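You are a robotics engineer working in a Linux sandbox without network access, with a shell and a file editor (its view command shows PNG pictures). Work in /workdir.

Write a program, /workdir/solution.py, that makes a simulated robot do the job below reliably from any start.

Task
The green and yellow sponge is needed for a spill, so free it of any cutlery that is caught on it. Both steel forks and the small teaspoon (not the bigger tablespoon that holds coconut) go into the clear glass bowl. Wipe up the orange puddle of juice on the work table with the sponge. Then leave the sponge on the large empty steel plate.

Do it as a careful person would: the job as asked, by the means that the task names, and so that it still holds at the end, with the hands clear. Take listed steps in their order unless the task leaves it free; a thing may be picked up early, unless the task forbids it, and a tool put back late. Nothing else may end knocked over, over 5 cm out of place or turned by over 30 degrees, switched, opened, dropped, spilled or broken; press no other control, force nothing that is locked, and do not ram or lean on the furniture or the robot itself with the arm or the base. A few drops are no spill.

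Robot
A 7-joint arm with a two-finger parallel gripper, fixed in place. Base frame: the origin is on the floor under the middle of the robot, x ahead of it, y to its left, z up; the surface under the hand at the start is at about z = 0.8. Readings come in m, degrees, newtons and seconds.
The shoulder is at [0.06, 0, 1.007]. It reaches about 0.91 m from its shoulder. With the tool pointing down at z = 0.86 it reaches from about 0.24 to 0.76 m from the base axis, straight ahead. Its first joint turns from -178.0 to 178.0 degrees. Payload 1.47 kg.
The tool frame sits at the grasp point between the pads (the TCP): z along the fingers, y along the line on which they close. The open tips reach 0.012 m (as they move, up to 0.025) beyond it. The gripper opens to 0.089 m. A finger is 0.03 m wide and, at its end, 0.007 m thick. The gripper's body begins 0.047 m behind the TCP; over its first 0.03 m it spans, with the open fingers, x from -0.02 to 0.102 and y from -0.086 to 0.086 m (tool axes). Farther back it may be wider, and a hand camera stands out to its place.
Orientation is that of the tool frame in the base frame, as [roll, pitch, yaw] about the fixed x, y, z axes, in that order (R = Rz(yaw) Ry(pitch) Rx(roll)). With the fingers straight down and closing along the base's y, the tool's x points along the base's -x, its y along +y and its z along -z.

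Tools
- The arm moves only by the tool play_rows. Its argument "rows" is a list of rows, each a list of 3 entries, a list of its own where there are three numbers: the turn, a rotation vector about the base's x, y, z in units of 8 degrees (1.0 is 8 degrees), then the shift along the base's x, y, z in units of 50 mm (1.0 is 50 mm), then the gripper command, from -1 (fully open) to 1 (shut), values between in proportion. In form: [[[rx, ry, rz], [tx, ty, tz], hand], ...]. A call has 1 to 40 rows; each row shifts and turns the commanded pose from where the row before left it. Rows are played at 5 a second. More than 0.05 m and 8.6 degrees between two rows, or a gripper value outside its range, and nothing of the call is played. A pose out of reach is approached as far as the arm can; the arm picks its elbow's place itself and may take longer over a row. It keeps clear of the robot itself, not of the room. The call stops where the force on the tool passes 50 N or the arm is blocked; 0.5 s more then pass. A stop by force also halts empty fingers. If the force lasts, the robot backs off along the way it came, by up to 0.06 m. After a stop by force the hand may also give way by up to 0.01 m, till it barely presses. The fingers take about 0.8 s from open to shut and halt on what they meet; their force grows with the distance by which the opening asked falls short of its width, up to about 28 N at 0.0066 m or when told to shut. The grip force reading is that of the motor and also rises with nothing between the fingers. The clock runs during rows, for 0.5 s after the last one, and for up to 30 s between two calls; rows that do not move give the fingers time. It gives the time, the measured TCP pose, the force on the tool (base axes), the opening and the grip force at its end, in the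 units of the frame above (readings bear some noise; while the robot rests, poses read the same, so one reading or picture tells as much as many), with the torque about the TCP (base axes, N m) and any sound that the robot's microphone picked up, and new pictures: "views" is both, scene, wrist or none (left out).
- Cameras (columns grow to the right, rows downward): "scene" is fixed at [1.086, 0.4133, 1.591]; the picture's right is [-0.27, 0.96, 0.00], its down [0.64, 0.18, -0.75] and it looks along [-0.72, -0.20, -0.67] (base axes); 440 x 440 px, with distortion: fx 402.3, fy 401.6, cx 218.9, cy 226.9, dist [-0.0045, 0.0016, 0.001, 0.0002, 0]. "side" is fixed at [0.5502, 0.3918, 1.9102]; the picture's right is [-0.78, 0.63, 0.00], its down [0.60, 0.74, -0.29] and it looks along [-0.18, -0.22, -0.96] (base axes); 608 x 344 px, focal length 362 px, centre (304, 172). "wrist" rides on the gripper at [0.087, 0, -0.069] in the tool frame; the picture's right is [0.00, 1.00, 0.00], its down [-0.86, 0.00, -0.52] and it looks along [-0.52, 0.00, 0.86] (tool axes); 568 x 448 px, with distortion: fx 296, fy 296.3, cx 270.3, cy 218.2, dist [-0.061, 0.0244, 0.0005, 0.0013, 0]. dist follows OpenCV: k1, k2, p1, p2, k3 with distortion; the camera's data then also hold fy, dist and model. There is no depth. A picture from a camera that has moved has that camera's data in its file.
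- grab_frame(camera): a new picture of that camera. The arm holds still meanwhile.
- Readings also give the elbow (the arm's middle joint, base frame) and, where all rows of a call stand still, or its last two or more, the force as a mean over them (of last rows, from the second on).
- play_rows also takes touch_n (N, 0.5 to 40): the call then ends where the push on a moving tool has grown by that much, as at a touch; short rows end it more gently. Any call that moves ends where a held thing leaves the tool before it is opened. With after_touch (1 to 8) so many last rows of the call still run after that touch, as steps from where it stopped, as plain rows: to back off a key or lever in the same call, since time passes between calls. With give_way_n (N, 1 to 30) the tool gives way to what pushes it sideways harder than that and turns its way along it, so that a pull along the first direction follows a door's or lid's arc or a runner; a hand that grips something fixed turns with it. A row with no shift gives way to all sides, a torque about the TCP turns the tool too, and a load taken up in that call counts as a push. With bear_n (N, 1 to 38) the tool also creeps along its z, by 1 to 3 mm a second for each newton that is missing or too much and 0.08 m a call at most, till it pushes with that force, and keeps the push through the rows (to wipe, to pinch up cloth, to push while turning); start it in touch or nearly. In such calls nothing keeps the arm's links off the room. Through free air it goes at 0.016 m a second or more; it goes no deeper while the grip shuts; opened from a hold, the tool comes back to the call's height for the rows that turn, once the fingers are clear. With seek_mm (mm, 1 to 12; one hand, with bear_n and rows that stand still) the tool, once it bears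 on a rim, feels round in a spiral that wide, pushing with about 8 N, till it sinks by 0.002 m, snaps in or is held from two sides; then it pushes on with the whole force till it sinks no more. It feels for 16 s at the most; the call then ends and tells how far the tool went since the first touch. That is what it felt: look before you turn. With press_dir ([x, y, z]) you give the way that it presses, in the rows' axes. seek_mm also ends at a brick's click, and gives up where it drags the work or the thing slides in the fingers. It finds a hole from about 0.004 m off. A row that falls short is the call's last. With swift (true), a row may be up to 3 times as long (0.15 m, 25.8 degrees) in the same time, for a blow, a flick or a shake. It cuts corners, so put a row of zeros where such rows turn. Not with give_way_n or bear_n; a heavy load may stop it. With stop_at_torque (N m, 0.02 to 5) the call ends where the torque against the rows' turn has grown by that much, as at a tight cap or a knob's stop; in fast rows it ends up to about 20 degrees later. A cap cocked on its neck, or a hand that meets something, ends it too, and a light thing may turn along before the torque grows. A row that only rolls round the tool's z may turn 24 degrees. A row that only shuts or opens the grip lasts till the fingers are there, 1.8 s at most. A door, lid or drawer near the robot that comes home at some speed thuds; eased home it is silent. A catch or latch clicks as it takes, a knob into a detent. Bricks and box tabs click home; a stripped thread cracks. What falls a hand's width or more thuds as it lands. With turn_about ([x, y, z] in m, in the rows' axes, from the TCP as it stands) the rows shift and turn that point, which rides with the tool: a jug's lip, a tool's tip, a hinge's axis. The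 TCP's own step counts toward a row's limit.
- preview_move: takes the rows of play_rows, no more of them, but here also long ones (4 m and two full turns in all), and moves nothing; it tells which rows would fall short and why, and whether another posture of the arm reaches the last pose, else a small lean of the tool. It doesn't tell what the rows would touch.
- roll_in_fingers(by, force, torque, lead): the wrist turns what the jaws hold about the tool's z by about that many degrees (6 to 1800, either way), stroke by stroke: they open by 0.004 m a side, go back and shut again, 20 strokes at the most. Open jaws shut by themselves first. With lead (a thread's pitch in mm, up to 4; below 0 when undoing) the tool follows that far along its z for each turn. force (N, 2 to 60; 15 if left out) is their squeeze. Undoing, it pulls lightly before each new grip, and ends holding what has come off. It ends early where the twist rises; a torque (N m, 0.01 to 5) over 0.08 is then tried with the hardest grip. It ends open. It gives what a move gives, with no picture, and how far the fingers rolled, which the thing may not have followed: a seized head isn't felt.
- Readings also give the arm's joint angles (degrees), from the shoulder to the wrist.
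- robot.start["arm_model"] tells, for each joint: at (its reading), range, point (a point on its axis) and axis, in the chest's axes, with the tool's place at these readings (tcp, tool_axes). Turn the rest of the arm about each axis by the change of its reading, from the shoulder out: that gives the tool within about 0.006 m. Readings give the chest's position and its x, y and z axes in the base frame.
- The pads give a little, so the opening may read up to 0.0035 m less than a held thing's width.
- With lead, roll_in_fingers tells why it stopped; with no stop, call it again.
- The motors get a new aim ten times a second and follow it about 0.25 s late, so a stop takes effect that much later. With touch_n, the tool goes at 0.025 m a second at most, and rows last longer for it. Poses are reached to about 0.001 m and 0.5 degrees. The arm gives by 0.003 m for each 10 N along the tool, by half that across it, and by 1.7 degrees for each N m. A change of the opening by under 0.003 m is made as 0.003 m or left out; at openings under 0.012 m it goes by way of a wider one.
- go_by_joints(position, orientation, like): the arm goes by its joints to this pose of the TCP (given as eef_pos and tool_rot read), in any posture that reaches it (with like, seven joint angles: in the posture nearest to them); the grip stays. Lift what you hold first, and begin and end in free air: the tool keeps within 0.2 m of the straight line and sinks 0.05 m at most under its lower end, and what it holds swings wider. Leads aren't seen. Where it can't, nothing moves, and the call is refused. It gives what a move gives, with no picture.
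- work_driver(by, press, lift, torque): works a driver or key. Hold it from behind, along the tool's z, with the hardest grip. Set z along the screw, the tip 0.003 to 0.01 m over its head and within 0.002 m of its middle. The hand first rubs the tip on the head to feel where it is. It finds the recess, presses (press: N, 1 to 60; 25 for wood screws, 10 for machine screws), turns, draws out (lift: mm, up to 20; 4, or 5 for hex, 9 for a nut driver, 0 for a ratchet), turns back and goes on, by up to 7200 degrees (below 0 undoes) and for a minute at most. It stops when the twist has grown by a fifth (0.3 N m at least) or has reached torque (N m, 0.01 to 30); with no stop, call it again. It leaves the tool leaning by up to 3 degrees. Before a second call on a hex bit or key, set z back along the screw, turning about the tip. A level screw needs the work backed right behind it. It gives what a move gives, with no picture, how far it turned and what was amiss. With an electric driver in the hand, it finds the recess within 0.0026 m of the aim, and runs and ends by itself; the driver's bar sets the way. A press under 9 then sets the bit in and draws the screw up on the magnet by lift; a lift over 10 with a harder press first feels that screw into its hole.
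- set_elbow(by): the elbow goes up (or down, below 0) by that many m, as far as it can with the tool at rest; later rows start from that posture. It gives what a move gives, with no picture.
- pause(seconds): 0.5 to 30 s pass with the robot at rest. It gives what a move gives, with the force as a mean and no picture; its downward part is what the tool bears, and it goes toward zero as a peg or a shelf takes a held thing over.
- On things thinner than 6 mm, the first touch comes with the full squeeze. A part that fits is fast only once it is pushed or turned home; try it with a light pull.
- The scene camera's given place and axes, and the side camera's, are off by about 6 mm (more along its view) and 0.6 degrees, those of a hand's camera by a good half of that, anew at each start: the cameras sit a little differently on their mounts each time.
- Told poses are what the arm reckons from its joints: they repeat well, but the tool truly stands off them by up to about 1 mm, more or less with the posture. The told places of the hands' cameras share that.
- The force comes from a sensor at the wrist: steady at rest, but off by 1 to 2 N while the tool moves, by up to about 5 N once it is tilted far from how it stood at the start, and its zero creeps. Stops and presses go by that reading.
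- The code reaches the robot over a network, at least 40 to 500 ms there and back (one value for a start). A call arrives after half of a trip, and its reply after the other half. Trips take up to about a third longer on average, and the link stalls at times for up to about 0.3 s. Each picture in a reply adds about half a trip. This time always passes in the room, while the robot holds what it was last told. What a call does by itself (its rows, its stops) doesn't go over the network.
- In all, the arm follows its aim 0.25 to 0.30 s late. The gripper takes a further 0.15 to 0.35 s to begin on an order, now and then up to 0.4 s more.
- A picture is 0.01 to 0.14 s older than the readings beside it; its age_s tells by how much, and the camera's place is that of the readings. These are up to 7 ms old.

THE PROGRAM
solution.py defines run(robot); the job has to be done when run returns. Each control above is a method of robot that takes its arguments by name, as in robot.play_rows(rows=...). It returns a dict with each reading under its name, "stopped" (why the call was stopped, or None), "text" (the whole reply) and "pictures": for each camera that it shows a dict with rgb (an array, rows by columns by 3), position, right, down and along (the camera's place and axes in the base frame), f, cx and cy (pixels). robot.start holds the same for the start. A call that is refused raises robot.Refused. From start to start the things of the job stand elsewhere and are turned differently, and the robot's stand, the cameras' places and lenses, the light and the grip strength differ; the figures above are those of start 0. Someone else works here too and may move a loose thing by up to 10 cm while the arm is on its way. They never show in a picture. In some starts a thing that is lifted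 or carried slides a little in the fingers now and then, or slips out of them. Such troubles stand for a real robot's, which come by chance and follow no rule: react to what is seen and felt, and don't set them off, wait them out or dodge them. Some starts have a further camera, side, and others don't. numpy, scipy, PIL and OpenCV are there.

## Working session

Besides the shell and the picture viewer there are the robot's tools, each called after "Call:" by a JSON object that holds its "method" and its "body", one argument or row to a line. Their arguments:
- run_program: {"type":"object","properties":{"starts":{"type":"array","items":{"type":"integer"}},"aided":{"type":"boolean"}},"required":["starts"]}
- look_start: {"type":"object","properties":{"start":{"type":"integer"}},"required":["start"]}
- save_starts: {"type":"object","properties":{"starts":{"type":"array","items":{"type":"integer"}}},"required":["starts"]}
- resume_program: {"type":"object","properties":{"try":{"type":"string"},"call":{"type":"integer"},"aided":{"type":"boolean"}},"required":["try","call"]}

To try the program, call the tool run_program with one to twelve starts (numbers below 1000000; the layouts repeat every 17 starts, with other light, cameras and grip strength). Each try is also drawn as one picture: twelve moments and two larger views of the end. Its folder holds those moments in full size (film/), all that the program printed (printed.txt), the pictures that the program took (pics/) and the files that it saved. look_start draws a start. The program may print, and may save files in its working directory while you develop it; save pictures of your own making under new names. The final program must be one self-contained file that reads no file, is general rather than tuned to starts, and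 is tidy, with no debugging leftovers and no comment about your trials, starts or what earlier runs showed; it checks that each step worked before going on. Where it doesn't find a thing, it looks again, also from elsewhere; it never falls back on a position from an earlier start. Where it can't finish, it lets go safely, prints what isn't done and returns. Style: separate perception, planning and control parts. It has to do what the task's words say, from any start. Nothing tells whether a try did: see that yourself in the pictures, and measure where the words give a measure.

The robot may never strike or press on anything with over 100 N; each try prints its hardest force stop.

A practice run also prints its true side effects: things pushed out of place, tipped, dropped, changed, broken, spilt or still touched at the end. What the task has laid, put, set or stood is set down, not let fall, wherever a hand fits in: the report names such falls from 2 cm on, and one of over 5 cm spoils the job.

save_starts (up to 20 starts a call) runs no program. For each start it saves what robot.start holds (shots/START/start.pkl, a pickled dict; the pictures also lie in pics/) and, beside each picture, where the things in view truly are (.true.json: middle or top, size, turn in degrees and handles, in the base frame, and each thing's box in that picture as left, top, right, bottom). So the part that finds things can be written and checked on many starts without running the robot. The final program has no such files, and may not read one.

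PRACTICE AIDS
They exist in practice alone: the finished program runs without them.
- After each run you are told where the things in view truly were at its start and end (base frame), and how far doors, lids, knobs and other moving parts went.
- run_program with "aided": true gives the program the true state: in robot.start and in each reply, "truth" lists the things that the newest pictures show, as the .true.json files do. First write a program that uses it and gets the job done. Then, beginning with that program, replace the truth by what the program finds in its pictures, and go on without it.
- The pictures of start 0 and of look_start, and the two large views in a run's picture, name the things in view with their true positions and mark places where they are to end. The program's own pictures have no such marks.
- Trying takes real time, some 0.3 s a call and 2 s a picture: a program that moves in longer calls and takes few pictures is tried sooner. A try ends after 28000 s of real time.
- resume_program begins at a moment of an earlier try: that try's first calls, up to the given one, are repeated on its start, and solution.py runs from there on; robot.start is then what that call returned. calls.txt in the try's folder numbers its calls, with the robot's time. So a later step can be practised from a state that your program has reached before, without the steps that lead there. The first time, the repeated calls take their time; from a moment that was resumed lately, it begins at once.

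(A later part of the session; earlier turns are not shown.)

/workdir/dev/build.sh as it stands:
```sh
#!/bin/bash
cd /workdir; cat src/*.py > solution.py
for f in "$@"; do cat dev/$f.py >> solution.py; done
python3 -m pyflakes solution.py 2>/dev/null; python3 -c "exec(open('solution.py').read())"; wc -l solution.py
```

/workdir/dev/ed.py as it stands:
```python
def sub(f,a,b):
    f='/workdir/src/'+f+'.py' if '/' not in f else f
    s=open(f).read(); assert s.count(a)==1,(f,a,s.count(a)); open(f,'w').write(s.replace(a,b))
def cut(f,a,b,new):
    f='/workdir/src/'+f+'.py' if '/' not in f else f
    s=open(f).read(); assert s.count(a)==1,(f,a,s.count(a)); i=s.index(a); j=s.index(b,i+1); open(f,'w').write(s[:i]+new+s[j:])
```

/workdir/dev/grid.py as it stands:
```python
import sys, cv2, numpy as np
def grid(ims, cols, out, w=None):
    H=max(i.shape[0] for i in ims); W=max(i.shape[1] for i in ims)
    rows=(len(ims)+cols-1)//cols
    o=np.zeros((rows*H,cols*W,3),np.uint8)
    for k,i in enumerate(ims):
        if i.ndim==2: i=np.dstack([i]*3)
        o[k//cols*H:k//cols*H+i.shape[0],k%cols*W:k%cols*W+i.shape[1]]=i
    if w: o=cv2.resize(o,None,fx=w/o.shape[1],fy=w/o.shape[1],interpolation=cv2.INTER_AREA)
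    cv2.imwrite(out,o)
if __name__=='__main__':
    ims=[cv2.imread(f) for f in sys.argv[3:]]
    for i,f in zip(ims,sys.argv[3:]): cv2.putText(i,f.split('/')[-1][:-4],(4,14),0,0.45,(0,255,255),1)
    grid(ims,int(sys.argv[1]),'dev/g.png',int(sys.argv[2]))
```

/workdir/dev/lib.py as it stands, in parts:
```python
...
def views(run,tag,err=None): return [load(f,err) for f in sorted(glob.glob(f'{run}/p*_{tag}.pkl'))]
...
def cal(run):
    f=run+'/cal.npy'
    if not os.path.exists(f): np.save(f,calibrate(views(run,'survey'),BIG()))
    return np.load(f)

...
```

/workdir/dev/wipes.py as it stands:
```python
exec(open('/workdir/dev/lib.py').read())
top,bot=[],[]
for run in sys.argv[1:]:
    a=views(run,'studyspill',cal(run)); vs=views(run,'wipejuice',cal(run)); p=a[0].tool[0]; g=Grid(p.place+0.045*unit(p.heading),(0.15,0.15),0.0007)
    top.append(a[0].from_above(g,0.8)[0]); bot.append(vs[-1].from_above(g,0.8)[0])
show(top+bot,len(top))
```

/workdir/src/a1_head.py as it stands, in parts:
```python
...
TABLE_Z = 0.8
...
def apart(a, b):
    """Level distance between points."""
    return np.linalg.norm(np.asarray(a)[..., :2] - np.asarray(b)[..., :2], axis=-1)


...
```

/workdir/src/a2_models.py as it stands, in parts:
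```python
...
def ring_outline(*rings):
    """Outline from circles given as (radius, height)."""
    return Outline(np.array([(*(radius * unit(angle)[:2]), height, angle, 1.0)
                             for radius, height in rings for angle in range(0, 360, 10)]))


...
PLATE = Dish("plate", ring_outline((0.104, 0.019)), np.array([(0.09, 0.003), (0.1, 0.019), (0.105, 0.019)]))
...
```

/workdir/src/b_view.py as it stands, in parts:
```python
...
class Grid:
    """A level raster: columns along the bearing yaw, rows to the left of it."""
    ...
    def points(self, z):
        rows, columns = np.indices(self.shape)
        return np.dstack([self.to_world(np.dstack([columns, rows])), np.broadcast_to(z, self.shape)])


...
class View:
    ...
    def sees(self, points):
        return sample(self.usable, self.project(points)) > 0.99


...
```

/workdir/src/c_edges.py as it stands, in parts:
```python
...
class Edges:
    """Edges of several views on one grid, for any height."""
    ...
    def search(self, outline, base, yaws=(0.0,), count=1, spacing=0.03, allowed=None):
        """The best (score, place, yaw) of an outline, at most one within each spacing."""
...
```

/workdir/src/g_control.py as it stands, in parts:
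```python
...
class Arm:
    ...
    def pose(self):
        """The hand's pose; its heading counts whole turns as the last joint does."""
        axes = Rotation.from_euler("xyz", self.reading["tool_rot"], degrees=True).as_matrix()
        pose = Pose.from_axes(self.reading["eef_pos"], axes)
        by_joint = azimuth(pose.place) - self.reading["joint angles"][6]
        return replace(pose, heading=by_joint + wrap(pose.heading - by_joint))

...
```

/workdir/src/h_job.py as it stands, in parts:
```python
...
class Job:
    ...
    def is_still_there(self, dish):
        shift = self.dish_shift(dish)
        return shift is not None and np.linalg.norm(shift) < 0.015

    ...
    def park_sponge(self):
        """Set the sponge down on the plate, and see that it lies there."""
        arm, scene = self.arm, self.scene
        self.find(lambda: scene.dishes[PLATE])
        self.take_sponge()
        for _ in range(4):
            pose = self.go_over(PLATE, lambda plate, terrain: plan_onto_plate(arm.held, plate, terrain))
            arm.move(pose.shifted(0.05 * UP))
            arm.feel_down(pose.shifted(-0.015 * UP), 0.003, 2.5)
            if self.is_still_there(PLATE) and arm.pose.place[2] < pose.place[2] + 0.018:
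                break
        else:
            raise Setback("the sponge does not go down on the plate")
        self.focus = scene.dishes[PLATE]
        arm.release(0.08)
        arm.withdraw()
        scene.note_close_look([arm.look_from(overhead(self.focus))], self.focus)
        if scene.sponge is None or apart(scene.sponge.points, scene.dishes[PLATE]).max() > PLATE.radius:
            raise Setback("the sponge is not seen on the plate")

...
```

View /workdir/dev/g.png

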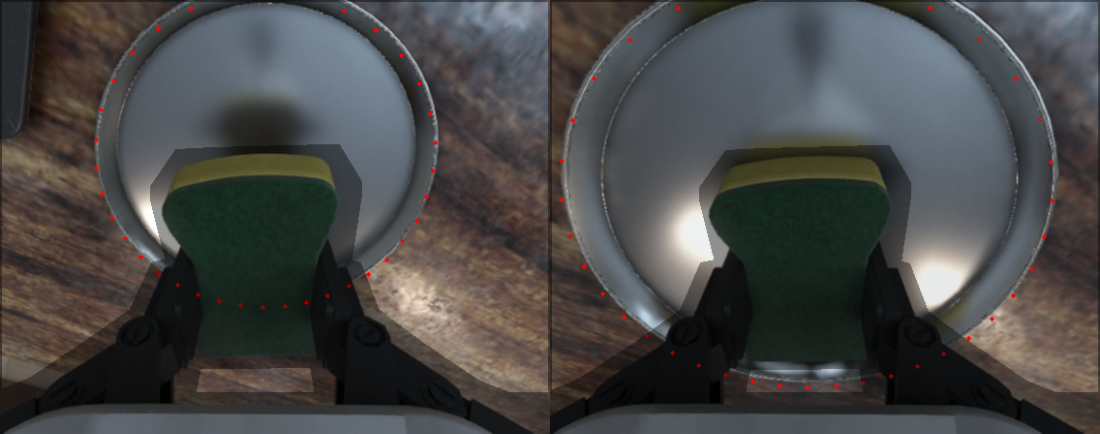

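```bash
cd /workdir; cat > dev/t57.py <<'EOF'
exec(open('/workdir/dev/lib.py').read())
import re
outs={'now':PLATE.outline,'r105':ring_outline((0.105,0.019)),'r106':ring_outline((0.106,0.019))}
for r in sorted(glob.glob('/workdir/runs/02[489]_*')):
    m=re.findall(r'note  \[(\[[^]]*\]) (\[[^]]*\])\]',open(r+'/log.txt').read())[-1]; old=np.array(eval(m[1]))
    vs=[v for v in views(r,'dishshift',cal(r)) if apart(v.tool[0].place,old)<0.1][:2]
    row=[]
    for v in vs:
        e=Edges([v],Grid(old,(0.5,0.5),0.002)); al=apart(e.grid.points(TABLE_Z),old)<0.14
        seen=max(v.sees(old+PLATE.outline.points).mean(),.5)
        row.append(' '.join('%.2f'%(e.search(PLATE.outline,TABLE_Z+dz,allowed=al)[0][0]/seen) for dz in (-0.008,-0.004,0,0.004,0.008)))
    far=apart(e.grid.points(TABLE_Z),old)>0.03
    print(r[-4:],*row,'neg %.2f'%max(e.search(PLATE.outline,TABLE_Z+dz,allowed=al&far)[0][0]/seen for dz in (-0.004,0,0.004)),(cal(r)[:3]*1000).round(1),sep=' | ')
EOF
python3 dev/t57.py
```

```text
1701 | 0.63 0.26 0.69 0.26 0.18 | 0.51 0.29 0.69 0.24 0.27 | neg 0.24 | [-0.6  3.9  0.9]
1702 | 0.56 0.34 0.67 0.26 0.12 | 0.50 0.31 0.79 0.22 0.27 | neg 0.22 | [-0.   0.9 -1.2]
1705 | 0.46 0.23 0.64 0.14 0.27 | 0.34 0.24 0.52 0.33 0.33 | neg 0.33 | [ 1.4 -0.8  5.4]
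1706 | 0.43 0.21 0.76 0.17 0.19 | 0.35 0.27 0.41 0.27 0.30 | neg 0.24 | [1.6 1.5 9.1]
1708 | 0.47 0.29 0.72 0.22 0.21 | 0.40 0.32 0.68 0.22 0.20 | neg 0.17 | [-2.7  1.  -1.2]
1709 | 0.42 0.34 0.61 0.14 0.13 | 0.31 0.33 0.49 0.25 0.22 | neg 0.18 | [ 2.  -2.4  0.4]
1711 | 0.32 0.36 0.66 0.26 0.12 | 0.48 0.54 0.62 0.39 0.36 | neg 0.15 | [-0.4 -3.8 -4. ]
1712 | 0.54 0.23 0.48 0.09 0.16 | 0.39 0.29 0.49 0.24 0.30 | neg 0.24 | [ 0.  -0.7  6.7]
2001 | 0.44 0.18 0.57 0.10 0.14 | 0.31 0.26 0.47 0.25 0.24 | neg 0.25 | [-2.4 -4.4 -3.2]
2002 | 0.40 0.28 0.63 0.21 0.17 | 0.45 0.33 0.72 0.22 0.32 | neg 0.22 | [-2.1 -1.3 -4.1]
2003 | 0.41 0.32 0.54 0.16 0.08 | 0.49 0.30 0.58 0.23 0.25 | neg 0.23 | [ 3.5 -2.7 -3.4]
2004 | 0.37 0.17 0.60 0.13 0.12 | 0.40 0.36 0.59 0.24 0.24 | neg 0.24 | [ 1.3 -2.5  1.9]
2005 | 0.49 0.33 0.50 0.22 0.23 | 0.46 0.29 0.75 0.27 0.21 | neg 0.23 | [ 1.9 -1.  -0.9]
2006 | 0.53 0.24 0.61 0.36 0.10 | 0.52 0.25 0.68 0.23 0.25 | neg 0.25 | [ 1.1 -1.4  5.2]
2007 | 0.57 0.35 0.56 0.26 0.11 | 0.45 0.38 0.59 0.20 0.20 | neg 0.20 | [-1.2  2.4 -7. ]
2008 | 0.61 0.35 0.65 0.35 0.22 | 0.58 0.36 0.87 0.23 0.27 | neg 0.18 | [-0.3 -2.  -4.3]
2009 | 0.57 0.30 0.62 0.25 0.11 | 0.50 0.21 0.70 0.24 0.35 | neg 0.24 | [-0.1  2.2  1.3]
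2010 | 0.56 0.32 0.67 0.28 0.11 | 0.52 0.31 0.85 0.25 0.36 | neg 0.26 | [-1.7 -3.   2.5]
2011 | 0.55 0.37 0.74 0.22 0.21 | 0.56 0.24 0.74 0.19 0.27 | neg 0.21 | [ 0.5  1.5 -4.8]
2012 | 0.52 0.59 0.73 0.80 0.63 | 0.62 0.23 0.68 0.22 0.30 | neg 0.19 | [ 1.8 -3.  -1.9]
2013 | 0.43 0.32 0.71 0.13 0.20 | 0.45 0.30 0.46 0.20 0.24 | neg 0.28 | [ 0.4 -3.   7.6]
2014 | 0.48 0.36 0.66 0.13 0.29 | 0.39 0.26 0.70 0.19 0.25 | neg 0.18 | [1.5 2.  1.3]
2015 | 0.50 0.30 0.43 0.15 0.12 | 0.35 0.35 0.53 0.25 0.21 | neg 0.25 | [-2.8 -1.9 -0.3]
2016 | 0.36 0.34 0.59 0.14 0.10 | 0.42 0.37 0.53 0.14 0.13 | neg 0.14 | [-0.2  0.5 -9.7]
2017 | 0.48 0.26 0.59 0.18 0.14 | 0.37 0.26 0.54 0.38 0.36 | neg 0.19 | [-0.4  0.8  1.2]
3100 | 0.59 0.58 0.76 0.83 0.58 | 0.34 0.21 0.51 0.35 0.40 | neg 0.21 | [-3.3 -5.6  5.9]
3101 | 0.30 0.41 0.51 0.13 0.19 | 0.29 0.40 0.19 0.16 0.14 | neg 0.16 | [ 2.7  1.2 -3.9]
3102 | 0.45 0.28 0.59 0.19 0.14 | 0.38 0.22 0.62 0.21 0.22 | neg 0.14 | [-3.4  2.3 -2.5]
3103 | 0.42 0.36 0.60 0.11 0.11 | 0.29 0.34 0.27 0.18 0.18 | neg 0.19 | [ 0.6 -2.  -1. ]
3104 | 0.41 0.29 0.52 0.13 0.13 | 0.31 0.30 0.46 0.22 0.24 | neg 0.22 | [-0.5  0.5 -1.4]
3105 | 0.49 0.37 0.68 0.32 0.12 | 0.56 0.31 0.80 0.25 0.22 | neg 0.19 | [ 7.7 -3.2 -7.6]
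3106 | 0.43 0.25 0.55 0.06 0.15 | 0.38 0.28 0.42 0.26 0.23 | neg 0.26 | [0.4 0.5 2.1]
```

```bash
cd /workdir; python3 - <<'EOF'
exec(open('/workdir/dev/ed.py').read())
sub('h_job','if self.is_still_there(PLATE) and arm.pose.place[2] < pose.place[2] + 0.018:','if arm.pose.place[2] < pose.place[2] + 0.016:')
EOF
grep -h -A1 "go_over.*p0 r0\|go_over.*p-0 r0" runs/02[489]_*/log.txt | grep -c feel_down; python3 - <<'EOF'
import re,glob,numpy as np
d=[]
for f in glob.glob('/workdir/runs/02[489]_*/log.txt')+glob.glob('/workdir/runs/01[5-9]_*/log.txt'):
    L=open(f).read().split('left_in')[-1]
    for m in re.finditer(r'go_over Pose\(\[\S+ \S+ (\S+)\].*\n.*feel_down (\w+) Pose\(\[\S+ \S+ (\S+)\]',L): d.append((round(float(m[3])-float(m[1]),3),m[2]))
print(sorted(d)[:5],sorted(d)[-8:],len(d))
EOF
python3 dev/wipes.py runs/029_*; grep -c "left_in \[\]" runs/029_*/log.txt | tr '\n' ' '; grep -h "held" runs/029_*/log.txt | cut -c1-150; cat dev/moved.py
```

```text
45
[(-0.001, 'True'), (0.003, 'True'), (0.003, 'True'), (0.003, 'True'), (0.003, 'True')] [(0.02, 'False'), (0.02, 'False'), (0.02, 'False'), (0.02, 'False'), (0.02, 'False'), (0.02, 'False'), (0.021, 'False'), (0.021, 'False')] 90
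runs/029_start2013/log.txt:1 runs/029_start2014/log.txt:1 runs/029_start2015/log.txt:1 runs/029_start2016/log.txt:1 runs/029_start2017/log.txt:1 runs/029_start3100/log.txt:1 runs/029_start3101/log.txt:1 runs/029_start3102/log.txt:1 runs/029_start3103/log.txt:1 runs/029_start3104/log.txt:1 runs/029_start3105/log.txt:1 runs/029_start3106/log.txt:1  306.9    held w 0.0437->0.0380 g7.9 Pose([0.346, 0.32, 0.836] h134 p-0 r-0) -> Pose([0.346, 0.32, 0.874] h134 p0 r-0) None []
 309.3    held w 0.0380->0.0467 g6.1 Pose([0.346, 0.32, 0.874] h134 p0 r-0) -> Pose([0.346, 0.32, 1.02] h134 p0 r-0) None []
 274.8    held w 0.0472->0.0382 g8.2 Pose([0.371, -0.023, 0.836] h-92 p0 r0) -> Pose([0.369, -0.023, 0.874] h-92 p0 r0) None []
 276.7    held w 0.0382->0.0464 g5.4 Pose([0.369, -0.023, 0.874] h-92 p0 r0) -> Pose([0.369, -0.023, 1.02] h-92 p0 r0) None []
 400.4    held w 0.0443->0.0461 g5.4 Pose([0.373, -0.024, 0.837] h-92 p-0 r0) -> Pose([0.372, -0.023, 0.874] h-92 p-0 r-0) None []
 600.5    held w 0.0472->0.0461 g5.7 Pose([0.377, -0.024, 0.837] h-92 p-0 r0) -> Pose([0.377, -0.024, 0.875] h-92 p-0 r-0) None []
 316.4    held w 0.0468->0.0460 g6.2 Pose([0.312, 0.241, 0.834] h109 p-0 r1) -> Pose([0.31, 0.242, 0.873] h109 p-0 r0) None []
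 354.1    held w 0.0468->0.0460 g5.2 Pose([0.316, 0.199, 0.835] h102 p-0 r1) -> Pose([0.315, 0.2, 0.874] h102 p0 r1) None []
 403.0    held w 0.0485->0.0477 g5.6 Pose([0.31, 0.286, 0.836] h136 p-0 r-0) -> Pose([0.309, 0.285, 0.874] h136 p-0 r-0) None []
 428.1    held w 0.0485->0.0477 g5.8 Pose([0.12, 0.402, 0.835] h148 p-0 r-0) -> Pose([0.118, 0.401, 0.873] h148 p-0 r0) None []
 285.2    held w 0.0480->0.0472 g5.1 Pose([0.309, 0.286, 0.837] h136 p-0 r-0) -> Pose([0.309, 0.285, 0.874] h136 p-0 r-0) None []
 311.1    held w 0.0480->0.0472 g5.7 Pose([0.118, 0.401, 0.834] h148 p-0 r0) -> Pose([0.116, 0.4, 0.871] h148 p-0 r1) None []

# dev only: make the program's belief wrong, as if the thing had been moved
import os as _os, random as _rnd
_rnd.seed(_os.urandom(8))
_MV = dict(n=0, todo={_rnd.choice([0, 0, 1, 3]): 'sponge', _rnd.choice([0.5, 1.5, 2.5]): 'bowl'})
def _off(): return _rnd.uniform(0.05, 0.1) * unit(_rnd.uniform(0, 360))
def _maybe(job, key):
    s = job.scene; what = _MV['todo'].pop(key, None); d = _off()
    if what == 'sponge' and s.sponge is not None:
        s.sponge = replace(s.sponge, place=s.sponge.place + d)
        s.loose = [replace(p, place=p.place + d) if p.is_on_sponge else p for p in s.loose]
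    if what == 'bowl': s.note_dish(BOWL, s.dishes[BOWL] + d)
    if what: print('belief moved', key, what, d.round(2)[:2]); _log('DEV MOVED', what, _fmt(d))
_np = Scene.next_piece
_JOB = [None]
_ji = Job.__init__
def _ji2(self, robot): _ji(self, robot); _JOB[0] = self
Job.__init__ = _ji2
def _np2(self): _maybe(_JOB[0], len(self.stowed)); return _np(self)
Scene.next_piece = _np2
_pb = Job.put_in_bowl
def _pb2(self, *a): _maybe(self, len(self.scene.stowed) + 0.5); return _pb(self, *a)
Job.put_in_bowl = _pb2
_ts = Job.take_sponge
def _ts2(self): _maybe(self, 3); return _ts(self)
Job.take_sponge = _ts2
```

View /workdir/dev/g.png

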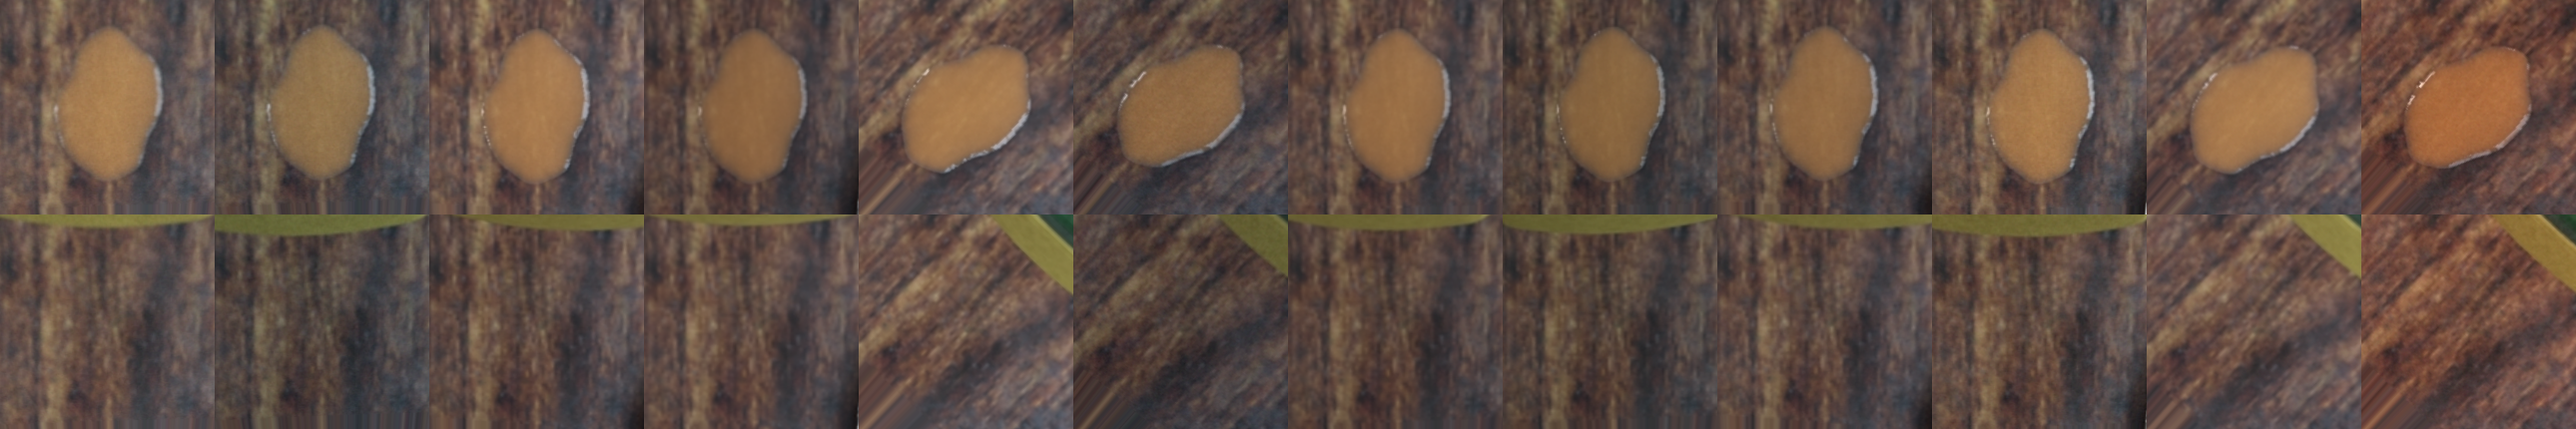

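```bash
cd /workdir; python3 - <<'EOF'
import re,glob
d=[]
for f in glob.glob('/workdir/runs/02[489]_*/log.txt'):
    L=open(f).read().split('left_in')[-1]
    for m in re.finditer(r'go_over Pose\(\[\S+ \S+ (\S+)\].*\n.*feel_down (\w+) Pose\(\[\S+ \S+ (\S+)\]',L): d.append((round(float(m[3])-float(m[1]),3),m[2]))
print(sorted(d)[:2],sorted(d)[-4:],len(d))
EOF
dev/build.sh; awk 'length>120' solution.py | wc -l; grep -n "#" solution.py | grep -v "# ====\|# ----" | cut -c1-130; grep -n -i "open(\|print(\|pickle\|truth\|start [0-9]\|trial\|debug" solution.py | cut -c1-140
python3 - <<'EOF'
import ast,re
s=open('/workdir/solution.py').read(); t=ast.parse(s)
names=[n.name for n in ast.walk(t) if isinstance(n,(ast.FunctionDef,ast.ClassDef))]+[x.id for n in t.body if isinstance(n,ast.Assign) for x in n.targets if isinstance(x,ast.Name)]
print('unused:',[n for n in names if len(re.findall(r'\b'+n+r'\b',s))<2])
EOF
cp solution.py dev/final_v2.py
```

```text
[(0.003, 'True'), (0.003, 'True')] [(0.005, 'True'), (0.005, 'True'), (0.005, 'True'), (0.005, 'True')] 45
1780 solution.py
0
17:# Models: geometry and the hand
127:# Models: the things
134:    doubt: float = 0.0      # how much better than usual it must fit to be believed
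275:# Perception: cameras
475:# Perception: things known by their outline
668:# Perception: things known by their colour
764:# Perception: what stands in the hand's way
843:# Perception: what is known of the table
954:# Planning
1225:# Control
1388:# The job
1404:        self.focus = None           # where the last step went on, to be looked at after a setback
1405:        self.taken_at = None        # the pose at which the held thing was taken
1407:        self.spill = None           # the puddle before the first wipe
1780:            print(f"Not done: {aim} ({trouble}).")
unused: []
```

Call:
{"method": "run_program", "body": {
  "starts": [40001,40002,40003,40004,40005,40006,40007,40008,40009,40010,40011,40012]
}}

```text
start 40001: the program ran to its end; ended at 415 s after 149 calls; force stops 0; side effects: none; picture: runs/030_start40001/film.png
truly, at the start (base frame, m): fork middle [0.364, 0.262, 0.838], turned -45.0 degrees; glass mixing bowl middle [0.563, -0.045, 0.844], turned -107.0 degrees; teaspoon middle [0.34, 0.232, 0.838], turned -45.0 degrees; fork middle [0.403, 0.431, 0.811], turned -119.0 degrees; sponge middle [0.347, 0.247, 0.816]; draining plate middle [0.297, 0.58, 0.809], turned -45.0 degrees
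truly, at the end (base frame, m): fork middle [0.601, -0.038, 0.858], turned -167.0 degrees; glass mixing bowl middle [0.563, -0.045, 0.844], turned -107.0 degrees; teaspoon middle [0.537, -0.046, 0.837], turned -37.0 degrees; fork middle [0.543, -0.077, 0.862], turned 81.0 degrees; sponge middle [0.297, 0.58, 0.82]; draining plate middle [0.297, 0.58, 0.809], turned -45.0 degrees; pulse button middle [0.431, 0.687, 0.874], slid to -0.0 (shut 0.0, open 0.004); speed dial middle [0.389, 0.721, 0.868], turned to 0.0 degrees (shut 0.0, open 135.0); kitchen scale tare button middle [0.114, 0.688, 0.819], slid to -0.0 (shut 0.0, open 0.002); grinder jar lid middle [0.53, 0.601, 0.823], turned -45.0 degrees; drive coupler middle [0.474, 0.785, 0.954], turned to -0.0 degrees (shut 0.0, open 360.0); mixer grinder middle [0.473, 0.784, 0.876], turned -45.0 degrees; kitchen scale middle [0.131, 0.788, 0.809], turned -42.0 degrees
truly, parts that move: kitchen scale tare button slides from 0 (shut) to 2 (open) mm: -0 at the start, -0 to -0 on the way, -0 at the end; pulse button slides from 0 (shut) to 4 (open) mm: -0 at the start, -0 to -0 on the way, -0 at the end; speed dial turns from 0 (shut) to 135 (open) degrees: 0 at the start, 0 to 0 on the way, 0 at the end; drive coupler turns from 0 (shut) to 360 (open) degrees: -0 at the start, -0 to -0 on the way, -0 at the end; lid latch slides from 0 (shut) to 9 (open) mm: 0 at the start, 0 to 0 on the way, 0 at the end; jar spindle turns from 0 (shut) to 360 (open) degrees: -0 at the start, -0 to -0 on the way, -0 at the end

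start 40002: the program ran to its end; ended at 351 s after 148 calls; force stops 0; side effects: none; picture: runs/030_start40002/film.png
truly, at the start (base frame, m): fork middle [0.364, 0.333, 0.838], turned -45.0 degrees; glass mixing bowl middle [0.663, 0.007, 0.844], turned 34.0 degrees; teaspoon middle [0.34, 0.303, 0.838], turned -45.0 degrees; fork middle [0.593, 0.535, 0.811], turned -119.0 degrees; sponge middle [0.347, 0.318, 0.816]; draining plate middle [0.338, 0.564, 0.809], turned -126.0 degrees; lid latch middle [0.614, 0.451, 0.904], slid to 0.0 (shut 0.0, open 0.009)
truly, at the end (base frame, m): fork middle [0.701, -0.004, 0.859], turned 159.0 degrees; glass mixing bowl middle [0.663, 0.007, 0.844], turned 34.0 degrees; teaspoon middle [0.658, 0.019, 0.834], turned -133.0 degrees; fork middle [0.636, 0.029, 0.862], turned -59.0 degrees; sponge middle [0.34, 0.56, 0.82]; draining plate middle [0.338, 0.564, 0.809], turned -126.0 degrees; lid latch middle [0.614, 0.451, 0.904], slid to 0.0 (shut 0.0, open 0.009); speed dial middle [0.389, 0.792, 0.868], turned to 0.0 degrees (shut 0.0, open 135.0); grinder jar lid middle [0.53, 0.672, 0.823], turned -45.0 degrees; kitchen scale tare button middle [0.114, 0.758, 0.819], slid to -0.0 (shut 0.0, open 0.002); drive coupler middle [0.474, 0.856, 0.954], turned to -0.0 degrees (shut 0.0, open 360.0); grinder jar middle [0.665, 0.399, 0.856], turned -45.0 degrees; mixer grinder middle [0.473, 0.854, 0.876], turned -45.0 degrees; jar spindle middle [0.681, 0.383, 0.831], turned to -0.0 degrees (shut 0.0, open 360.0)
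truly, parts that move: lid latch slides from 0 (shut) to 9 (open) mm: 0 at the start, 0 to 0 on the way, 0 at the end; kitchen scale tare button slides from 0 (shut) to 2 (open) mm: -0 at the start, -0 to -0 on the way, -0 at the end; speed dial turns from 0 (shut) to 135 (open) degrees: 0 at the start, 0 to 0 on the way, 0 at the end; drive coupler turns from 0 (shut) to 360 (open) degrees: -0 at the start, -0 to -0 on the way, -0 at the end; pulse button slides from 0 (shut) to 4 (open) mm: -0 at the start, -0 to -0 on the way, -0 at the end; jar spindle turns from 0 (shut) to 360 (open) degrees: -0 at the start, -0 to -0 on the way, -0 at the end

start 40003: the program ran to its end; ended at 379 s after 164 calls; force stops 0; side effects: none; picture: runs/030_start40003/film.png
truly, at the start (base frame, m): fork middle [0.329, 0.297, 0.838], turned -45.0 degrees; glass mixing bowl middle [0.565, -0.033, 0.844], turned -179.0 degrees; teaspoon middle [0.305, 0.268, 0.838], turned -45.0 degrees; fork middle [0.245, 0.345, 0.811], turned 47.0 degrees; sponge middle [0.311, 0.283, 0.816]; draining plate middle [0.288, 0.583, 0.809], turned -46.0 degrees
truly, at the end (base frame, m): fork middle [0.602, -0.021, 0.858], turned -164.0 degrees; glass mixing bowl middle [0.565, -0.033, 0.844], turned -179.0 degrees; teaspoon middle [0.539, -0.033, 0.837], turned -38.0 degrees; fork middle [0.549, -0.001, 0.869], turned -104.0 degrees; sponge middle [0.286, 0.581, 0.82]; draining plate middle [0.289, 0.583, 0.809], turned -46.0 degrees; pulse button middle [0.395, 0.722, 0.874], slid to -0.0 (shut 0.0, open 0.004); speed dial middle [0.354, 0.757, 0.868], turned to 0.0 degrees (shut 0.0, open 135.0); grinder jar lid middle [0.495, 0.636, 0.823], turned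 -45.0 degrees; lid latch middle [0.578, 0.416, 0.904], slid to 0.0 (shut 0.0, open 0.009); kitchen scale tare button middle [0.079, 0.723, 0.819], slid to -0.0 (shut 0.0, open 0.002); drive coupler middle [0.438, 0.82, 0.954], turned to -0.0 degrees (shut 0.0, open 360.0); mixer grinder middle [0.437, 0.819, 0.876], turned -45.0 degrees; kitchen scale middle [0.095, 0.824, 0.809], turned -42.0 degrees; grinder jar middle [0.63, 0.364, 0.856], turned -45.0 degrees
truly, parts that move: kitchen scale tare button slides from 0 (shut) to 2 (open) mm: -0 at the start, -0 to -0 on the way, -0 at the end; pulse button slides from 0 (shut) to 4 (open) mm: -0 at the start, -0 to -0 on the way, -0 at the end; speed dial turns from 0 (shut) to 135 (open) degrees: 0 at the start, 0 to 0 on the way, 0 at the end; drive coupler turns from 0 (shut) to 360 (open) degrees: -0 at the start, -0 to -0 on the way, -0 at the end; lid latch slides from 0 (shut) to 9 (open) mm: 0 at the start, 0 to 0 on the way, 0 at the end; jar spindle turns from 0 (shut) to 360 (open) degrees: -0 at the start, -0 to -0 on the way, -0 at the end

start 40004: the program ran to its end; ended at 366 s after 145 calls; force stops 0; side effects: none; picture: runs/030_start40004/film.png
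truly, at the start (base frame, m): fork middle [0.364, 0.333, 0.838], turned -45.0 degrees; glass mixing bowl middle [0.606, 0.179, 0.844], turned 46.0 degrees; teaspoon middle [0.34, 0.303, 0.838], turned -45.0 degrees; fork middle [0.456, 0.261, 0.811], turned 46.0 degrees; sponge middle [0.347, 0.318, 0.816]; draining plate middle [0.297, 0.651, 0.809], turned -45.0 degrees; lid latch middle [0.614, 0.451, 0.904], slid to 0.0 (shut 0.0, open 0.009)
truly, at the end (base frame, m): fork middle [0.645, 0.175, 0.859], turned 175.0 degrees; glass mixing bowl middle [0.606, 0.179, 0.844], turned 46.0 degrees; teaspoon middle [0.577, 0.187, 0.838], turned -58.0 degrees; fork middle [0.587, 0.149, 0.863], turned 77.0 degrees; sponge middle [0.298, 0.651, 0.82]; draining plate middle [0.297, 0.651, 0.809], turned -45.0 degrees; pulse button middle [0.431, 0.757, 0.874], slid to -0.0 (shut 0.0, open 0.004); speed dial middle [0.389, 0.792, 0.868], turned to 0.0 degrees (shut 0.0, open 135.0); kitchen scale tare button middle [0.114, 0.758, 0.819], slid to -0.0 (shut 0.0, open 0.002); grinder jar lid middle [0.53, 0.672, 0.823], turned -45.0 degrees; drive coupler middle [0.474, 0.856, 0.954], turned to -0.0 degrees (shut 0.0, open 360.0); lid latch middle [0.614, 0.451, 0.904], slid to 0.0 (shut 0.0, open 0.009); mixer grinder middle [0.473, 0.854, 0.876], turned -45.0 degrees; kitchen scale middle [0.131, 0.859, 0.809], turned -42.0 degrees
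truly, parts that move: lid latch slides from 0 (shut) to 9 (open) mm: 0 at the start, 0 to 0 on the way, 0 at the end; kitchen scale tare button slides from 0 (shut) to 2 (open) mm: -0 at the start, -0 to -0 on the way, -0 at the end; pulse button slides from 0 (shut) to 4 (open) mm: -0 at the start, -0 to -0 on the way, -0 at the end; speed dial turns from 0 (shut) to 135 (open) degrees: 0 at the start, 0 to 0 on the way, 0 at the end; drive coupler turns from 0 (shut) to 360 (open) degrees: -0 at the start, -0 to -0 on the way, -0 at the end; jar spindle turns from 0 (shut) to 360 (open) degrees: -0 at the start, -0 to -0 on the way, -0 at the end

start 40005: the program ran to its end; ended at 435 s after 179 calls; force stops 0; side effects: none; picture: runs/030_start40005/film.png
truly, at the start (base frame, m): fork middle [0.364, 0.262, 0.838], turned -45.0 degrees; glass mixing bowl middle [0.636, 0.042, 0.844], turned -52.0 degrees; teaspoon middle [0.34, 0.232, 0.838], turned -45.0 degrees; fork middle [0.448, 0.16, 0.811], turned 85.0 degrees; sponge middle [0.347, 0.247, 0.816]; draining plate middle [0.297, 0.58, 0.809], turned -45.0 degrees
truly, at the end (base frame, m): fork middle [0.654, 0.076, 0.858], turned -121.0 degrees; glass mixing bowl middle [0.636, 0.042, 0.844], turned -52.0 degrees; teaspoon middle [0.641, 0.021, 0.835], turned 134.0 degrees; fork middle [0.638, -0.003, 0.865], turned 64.0 degrees; sponge middle [0.296, 0.578, 0.82]; draining plate middle [0.297, 0.58, 0.809], turned -45.0 degrees; pulse button middle [0.43, 0.687, 0.874], slid to -0.0 (shut 0.0, open 0.004); speed dial middle [0.389, 0.721, 0.868], turned to 0.0 degrees (shut 0.0, open 135.0); kitchen scale tare button middle [0.114, 0.688, 0.819], slid to -0.0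 (shut 0.0, open 0.002); grinder jar lid middle [0.53, 0.601, 0.823], turned -45.0 degrees; drive coupler middle [0.473, 0.785, 0.954], turned to -0.0 degrees (shut 0.0, open 360.0); lid latch middle [0.614, 0.381, 0.904], slid to 0.0 (shut 0.0, open 0.009); kitchen scale middle [0.131, 0.788, 0.809], turned -42.0 degrees; mixer grinder middle [0.472, 0.784, 0.876], turned -45.0 degrees
truly, parts that move: lid latch slides from 0 (shut) to 9 (open) mm: 0 at the start, 0 to 0 on the way, 0 at the end; jar spindle turns from 0 (shut) to 360 (open) degrees: -0 at the start, -0 to -0 on the way, -0 at the end; speed dial turns from 0 (shut) to 135 (open) degrees: 0 at the start, 0 to 0 on the way, 0 at the end; drive coupler turns from 0 (shut) to 360 (open) degrees: -0 at the start, -0 to -0 on the way, -0 at the end; pulse button slides from 0 (shut) to 4 (open) mm: -0 at the start, -0 to -0 on the way, -0 at the end; kitchen scale tare button slides from 0 (shut) to 2 (open) mm: -0 at the start, -0 to -0 on the way, -0 at the end

start 40006: the program ran to its end; ended at 322 s after 151 calls; force stops 0; side effects: glass bowl was pushed out of place; picture: runs/030_start40006/film.png
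truly, at the start (base frame, m): fork middle [0.4, 0.297, 0.838], turned -45.0 degrees; glass mixing bowl middle [0.673, 0.034, 0.844], turned -36.0 degrees; teaspoon middle [0.375, 0.268, 0.838], turned -45.0 degrees; fork middle [0.476, 0.343, 0.811], turned 158.0 degrees; sponge middle [0.382, 0.283, 0.816]; draining plate middle [0.3, 0.639, 0.809], turned -51.0 degrees; lid latch middle [0.649, 0.416, 0.904], slid to 0.0 (shut 0.0, open 0.009); grinder jar middle [0.7, 0.364, 0.856], turned -45.0 degrees; jar spindle middle [0.716, 0.348, 0.831], turned to -0.0 degrees (shut 0.0, open 360.0)
truly, at the end (base frame, m): fork middle [0.766, -0.001, 0.858], turned 168.0 degrees; glass mixing bowl middle [0.727, 0.003, 0.844], turned -32.0 degrees; teaspoon middle [0.725, 0.021, 0.834], turned -92.0 degrees; fork middle [0.75, 0.031, 0.866], turned -158.0 degrees; sponge middle [0.297, 0.636, 0.82]; draining plate middle [0.3, 0.639, 0.809], turned -51.0 degrees; kitchen scale tare button middle [0.149, 0.723, 0.819], slid to -0.0 (shut 0.0, open 0.002); pulse button middle [0.466, 0.722, 0.874], slid to -0.0 (shut 0.0, open 0.004); speed dial middle [0.424, 0.757, 0.868], turned to 0.0 degrees (shut 0.0, open 135.0); kitchen scale middle [0.166, 0.824, 0.809], turned -42.0 degrees; drive coupler middle [0.509, 0.82, 0.954], turned to -0.0 degrees (shut 0.0, open 360.0); grinder jar lid middle [0.565, 0.637, 0.823], turned -45.0 degrees; mixer grinder middle [0.508, 0.819, 0.876], turned -45.0 degrees; lid latch middle [0.649, 0.416, 0.904], slid to 0.0 (shut 0.0, open 0.009)
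truly, parts that move: lid latch slides from 0 (shut) to 9 (open) mm: 0 at the start, 0 to 0 on the way, 0 at the end; jar spindle turns from 0 (shut) to 360 (open) degrees: -0 at the start, -0 to -0 on the way, -0 at the end; speed dial turns from 0 (shut) to 135 (open) degrees: 0 at the start, 0 to 0 on the way, 0 at the end; drive coupler turns from 0 (shut) to 360 (open) degrees: -0 at the start, -0 to -0 on the way, -0 at the end; pulse button slides from 0 (shut) to 4 (open) mm: -0 at the start, -0 to -0 on the way, -0 at the end; kitchen scale tare button slides from 0 (shut) to 2 (open) mm: -0 at the start, -0 to -0 on the way, -0 at the end

start 40007: the program ran to its end; ended at 342 s after 155 calls; force stops 0; side effects: none; picture: runs/030_start40007/film.png
truly, at the start (base frame, m): fork middle [0.364, 0.333, 0.838], turned -45.0 degrees; glass mixing bowl middle [0.651, 0.071, 0.844], turned -145.0 degrees; teaspoon middle [0.34, 0.303, 0.838], turned -45.0 degrees; fork middle [0.635, 0.289, 0.811], turned -47.0 degrees; sponge middle [0.347, 0.318, 0.816]; draining plate middle [0.404, 0.511, 0.809], turned -138.0 degrees
truly, at the end (base frame, m): fork middle [0.685, 0.089, 0.858], turned -153.0 degrees; glass mixing bowl middle [0.651, 0.071, 0.844], turned -145.0 degrees; teaspoon middle [0.646, 0.047, 0.836], turned 111.0 degrees; fork middle [0.673, 0.041, 0.867], turned 162.0 degrees; sponge middle [0.404, 0.511, 0.82]; draining plate middle [0.404, 0.511, 0.809], turned -138.0 degrees; lid latch middle [0.614, 0.451, 0.904], slid to 0.0 (shut 0.0, open 0.009); grinder jar middle [0.665, 0.399, 0.856], turned -45.0 degrees; grinder jar lid middle [0.53, 0.672, 0.823], turned -45.0 degrees; jar spindle middle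 [0.681, 0.383, 0.831], turned to -0.0 degrees (shut 0.0, open 360.0)
truly, parts that move: lid latch slides from 0 (shut) to 9 (open) mm: 0 at the start, 0 to 0 on the way, 0 at the end; jar spindle turns from 0 (shut) to 360 (open) degrees: -0 at the start, -0 to -0 on the way, -0 at the end; kitchen scale tare button slides from 0 (shut) to 2 (open) mm: -0 at the start, -0 to -0 on the way, -0 at the end; pulse button slides from 0 (shut) to 4 (open) mm: -0 at the start, -0 to -0 on the way, -0 at the end; speed dial turns from 0 (shut) to 135 (open) degrees: 0 at the start, 0 to 0 on the way, 0 at the end

start 40008: the program ran to its end; ended at 393 s after 166 calls; force stops 0; side effects: none; picture: runs/030_start40008/film.png
truly, at the start (base frame, m): fork middle [0.393, -0.023, 0.838], turned -90.0 degrees; glass mixing bowl middle [0.408, -0.423, 0.844], turned 157.0 degrees; teaspoon middle [0.355, -0.026, 0.838], turned -90.0 degrees; fork middle [0.561, 0.075, 0.811], turned -159.0 degrees; sponge middle [0.37, -0.02, 0.816]; draining plate middle [0.549, 0.282, 0.809], turned 105.0 degrees; lid latch middle [0.653, -0.115, 0.904], slid to 0.0 (shut 0.0, open 0.009); grinder jar middle [0.652, -0.188, 0.856], turned -90.0 degrees
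truly, at the end (base frame, m): fork middle [0.441, -0.444, 0.859], turned 151.0 degrees; glass mixing bowl middle [0.408, -0.423, 0.844], turned 157.0 degrees; teaspoon middle [0.41, -0.433, 0.835], turned 83.0 degrees; fork middle [0.4, -0.467, 0.862], turned 100.0 degrees; sponge middle [0.545, 0.28, 0.82]; draining plate middle [0.549, 0.282, 0.809], turned 105.0 degrees; kitchen scale tare button middle [0.517, 0.455, 0.819], slid to -0.0 (shut 0.0, open 0.002); pulse button middle [0.74, 0.231, 0.874], slid to -0.0 (shut 0.0, open 0.004); speed dial middle [0.735, 0.285, 0.868], turned to 0.0 degrees (shut 0.0, open 135.0); grinder jar lid middle [0.75, 0.1, 0.823], turned -90.0 degrees; drive coupler middle [0.84, 0.27, 0.954], turned to -0.0 degrees (shut 0.0, open 360.0); kitchen scale middle [0.6, 0.515, 0.809], turned -87.0 degrees; mixer grinder middle [0.838, 0.27, 0.876], turned -90.0 degrees; lid latch middle [0.653, -0.115, 0.904], slid to 0.0 (shut 0.0, open 0.009)
truly, parts that move: lid latch slides from 0 (shut) to 9 (open) mm: 0 at the start, 0 to 0 on the way, 0 at the end; kitchen scale tare button slides from 0 (shut) to 2 (open) mm: -0 at the start, -0 to -0 on the way, -0 at the end; speed dial turns from 0 (shut) to 135 (open) degrees: 0 at the start, 0 to 0 on the way, 0 at the end; pulse button slides from 0 (shut) to 4 (open) mm: -0 at the start, -0 to -0 on the way, -0 at the end; drive coupler turns from 0 (shut) to 360 (open) degrees: -0 at the start, -0 to -0 on the way, -0 at the end; jar spindle turns from 0 (shut) to 360 (open) degrees: -0 at the start, -0 to -0 on the way, -0 at the end

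start 40009: the program ran to its end; ended at 1190 s after 634 calls; force stops 0; side effects: sponge was laid on the spill, not wiped over it; picture: runs/030_start40009/film.png
truly, at the start (base frame, m): fork middle [0.393, -0.023, 0.838], turned -90.0 degrees; glass mixing bowl middle [0.322, -0.306, 0.844], turned -19.0 degrees; teaspoon middle [0.355, -0.026, 0.838], turned -90.0 degrees; fork middle [0.696, -0.027, 0.811], turned 160.0 degrees; sponge middle [0.37, -0.02, 0.816]; draining plate middle [0.543, 0.276, 0.809], turned 164.0 degrees; lid latch middle [0.653, -0.115, 0.904], slid to 0.0 (shut 0.0, open 0.009)
truly, at the end (base frame, m): fork middle [0.31, -0.343, 0.858], turned 71.0 degrees; glass mixing bowl middle [0.322, -0.306, 0.844], turned -19.0 degrees; teaspoon middle [0.348, -0.305, 0.837], turned 144.0 degrees; fork middle [0.343, -0.271, 0.863], turned -147.0 degrees; sponge middle [0.37, -0.02, 0.816]; draining plate middle [0.543, 0.276, 0.809], turned 164.0 degrees; lid latch middle [0.653, -0.115, 0.904], slid to 0.0 (shut 0.0, open 0.009); grinder jar middle [0.652, -0.188, 0.856], turned -90.0 degrees; jar spindle middle [0.652, -0.211, 0.831], turned to -0.0 degrees (shut 0.0, open 360.0); coconut slice middle [0.624, -0.328, 0.806], turned -101.0 degrees
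truly, parts that move: lid latch slides from 0 (shut) to 9 (open) mm: 0 at the start, 0 to 0 on the way, 0 at the end; jar spindle turns from 0 (shut) to 360 (open) degrees: -0 at the start, -0 to -0 on the way, -0 at the end; pulse button slides from 0 (shut) to 4 (open) mm: -0 at the start, -0 to -0 on the way, -0 at the end; speed dial turns from 0 (shut) to 135 (open) degrees: 0 at the start, 0 to 0 on the way, 0 at the end; kitchen scale tare button slides from 0 (shut) to 2 (open) mm: -0 at the start, -0 to -0 on the way, -0 at the end; drive coupler turns from 0 (shut) to 360 (open) degrees: -0 at the start, -0 to -0 on the way, -0 at the end
Not done: wipe up the juice (the sponge has been moved).
Not done: leave the sponge on the plate (the sponge has been moved).

start 40010: the program ran to its end; ended at 436 s after 178 calls; force stops 0; side effects: none; picture: runs/030_start40010/film.png
truly, at the start (base frame, m): fork middle [0.393, 0.028, 0.838], turned -90.0 degrees; glass mixing bowl middle [0.286, -0.41, 0.844], turned 90.0 degrees; teaspoon middle [0.355, 0.024, 0.838], turned -90.0 degrees; fork middle [0.47, -0.157, 0.811], turned 126.0 degrees; sponge middle [0.37, 0.03, 0.816]; draining plate middle [0.53, 0.282, 0.809], turned -85.0 degrees
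truly, at the end (base frame, m): fork middle [0.314, -0.437, 0.858], turned 139.0 degrees; glass mixing bowl middle [0.286, -0.41, 0.844], turned 90.0 degrees; teaspoon middle [0.262, -0.39, 0.839], turned -83.0 degrees; fork middle [0.248, -0.42, 0.862], turned 38.0 degrees; sponge middle [0.527, 0.28, 0.82]; draining plate middle [0.53, 0.282, 0.809], turned -85.0 degrees; pulse button middle [0.74, 0.281, 0.874], slid to -0.0 (shut 0.0, open 0.004); speed dial middle [0.735, 0.335, 0.868], turned to 0.0 degrees (shut 0.0, open 135.0); kitchen scale tare button middle [0.517, 0.506, 0.819], slid to -0.0 (shut 0.0, open 0.002); grinder jar lid middle [0.75, 0.15, 0.823], turned -90.0 degrees; lid latch middle [0.653, -0.065, 0.904], slid to 0.0 (shut 0.0, open 0.009); drive coupler middle [0.84, 0.32, 0.954], turned to -0.0 degrees (shut 0.0, open 360.0); kitchen scale middle [0.6, 0.565, 0.809], turned -87.0 degrees; mixer grinder middle [0.838, 0.32, 0.876], turned -90.0 degrees
truly, parts that move: kitchen scale tare button slides from 0 (shut) to 2 (open) mm: -0 at the start, -0 to -0 on the way, -0 at the end; pulse button slides from 0 (shut) to 4 (open) mm: -0 at the start, -0 to -0 on the way, -0 at the end; drive coupler turns from 0 (shut) to 360 (open) degrees: -0 at the start, -0 to -0 on the way, -0 at the end; speed dial turns from 0 (shut) to 135 (open) degrees: 0 at the start, 0 to 0 on the way, 0 at the end; lid latch slides from 0 (shut) to 9 (open) mm: 0 at the start, 0 to 0 on the way, 0 at the end; jar spindle turns from 0 (shut) to 360 (open) degrees: -0 at the start, -0 to -0 on the way, -0 at the end

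start 40011: the program ran to its end; ended at 337 s after 144 calls; force stops 0; side effects: none; picture: runs/030_start40011/film.png
truly, at the start (base frame, m): fork middle [0.393, -0.023, 0.838], turned -90.0 degrees; glass mixing bowl middle [0.305, -0.284, 0.844], turned -24.0 degrees; teaspoon middle [0.355, -0.026, 0.838], turned -90.0 degrees; fork middle [0.509, -0.016, 0.811], turned -114.0 degrees; sponge middle [0.37, -0.02, 0.816]; draining plate middle [0.527, 0.223, 0.809], turned 91.0 degrees; lid latch middle [0.653, -0.115, 0.904], slid to 0.0 (shut 0.0, open 0.009)
truly, at the end (base frame, m): fork middle [0.332, -0.312, 0.858], turned 132.0 degrees; glass mixing bowl middle [0.305, -0.284, 0.844], turned -24.0 degrees; teaspoon middle [0.286, -0.264, 0.837], turned -88.0 degrees; fork middle [0.307, -0.251, 0.867], turned -127.0 degrees; sponge middle [0.525, 0.223, 0.82]; draining plate middle [0.527, 0.223, 0.809], turned 91.0 degrees; pulse button middle [0.74, 0.231, 0.874], slid to -0.0 (shut 0.0, open 0.004); speed dial middle [0.735, 0.285, 0.868], turned to 0.0 degrees (shut 0.0, open 135.0); kitchen scale tare button middle [0.517, 0.455, 0.819], slid to -0.0 (shut 0.0, open 0.002); lid latch middle [0.653, -0.115, 0.904], slid to 0.0 (shut 0.0, open 0.009); grinder jar lid middle [0.75, 0.1, 0.823], turned -90.0 degrees; drive coupler middle [0.84, 0.27, 0.954], turned to -0.0 degrees (shut 0.0, open 360.0); kitchen scale middle [0.6, 0.515, 0.809], turned -87.0 degrees; mixer grinder middle [0.838, 0.27, 0.876], turned -90.0 degrees
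truly, parts that move: lid latch slides from 0 (shut) to 9 (open) mm: 0 at the start, 0 to 0 on the way, 0 at the end; jar spindle turns from 0 (shut) to 360 (open) degrees: -0 at the start, -0 to -0 on the way, -0 at the end; pulse button slides from 0 (shut) to 4 (open) mm: -0 at the start, -0 to -0 on the way, -0 at the end; drive coupler turns from 0 (shut) to 360 (open) degrees: -0 at the start, -0 to -0 on the way, -0 at the end; speed dial turns from 0 (shut) to 135 (open) degrees: 0 at the start, 0 to 0 on the way, 0 at the end; kitchen scale tare button slides from 0 (shut) to 2 (open) mm: -0 at the start, -0 to -0 on the way, -0 at the end

start 40012: the program ran to its end; ended at 357 s after 150 calls; force stops 0; side effects: none; picture: runs/030_start40012/film.png
truly, at the start (base frame, m): fork middle [0.329, 0.297, 0.838], turned -45.0 degrees; glass mixing bowl middle [0.621, 0.054, 0.844], turned 176.0 degrees; teaspoon middle [0.304, 0.268, 0.838], turned -45.0 degrees; fork middle [0.495, 0.447, 0.811], turned 30.0 degrees; sponge middle [0.311, 0.283, 0.816]; draining plate middle [0.201, 0.605, 0.809], turned -134.0 degrees
truly, at the end (base frame, m): fork middle [0.659, 0.046, 0.859], turned 166.0 degrees; glass mixing bowl middle [0.621, 0.054, 0.844], turned 176.0 degrees; teaspoon middle [0.596, 0.065, 0.837], turned -62.0 degrees; fork middle [0.638, 0.07, 0.866], turned -134.0 degrees; sponge middle [0.203, 0.601, 0.82]; draining plate middle [0.201, 0.605, 0.809], turned -134.0 degrees; kitchen scale tare button middle [0.078, 0.723, 0.819], slid to -0.0 (shut 0.0, open 0.002); pulse button middle [0.395, 0.722, 0.874], slid to -0.0 (shut 0.0, open 0.004); speed dial middle [0.353, 0.757, 0.868], turned to 0.0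 degrees (shut 0.0, open 135.0); kitchen scale middle [0.095, 0.824, 0.809], turned -42.0 degrees; grinder jar lid middle [0.495, 0.637, 0.823], turned -45.0 degrees; lid latch middle [0.578, 0.416, 0.904], slid to 0.0 (shut 0.0, open 0.009); mixer grinder middle [0.437, 0.819, 0.876], turned -45.0 degrees
truly, parts that move: kitchen scale tare button slides from 0 (shut) to 2 (open) mm: -0 at the start, -0 to -0 on the way, -0 at the end; pulse button slides from 0 (shut) to 4 (open) mm: -0 at the start, -0 to -0 on the way, -0 at the end; speed dial turns from 0 (shut) to 135 (open) degrees: 0 at the start, 0 to 0 on the way, 0 at the end; lid latch slides from 0 (shut) to 9 (open) mm: 0 at the start, 0 to 0 on the way, 0 at the end; jar spindle turns from 0 (shut) to 360 (open) degrees: -0 at the start, -0 to -0 on the way, -0 at the end
```

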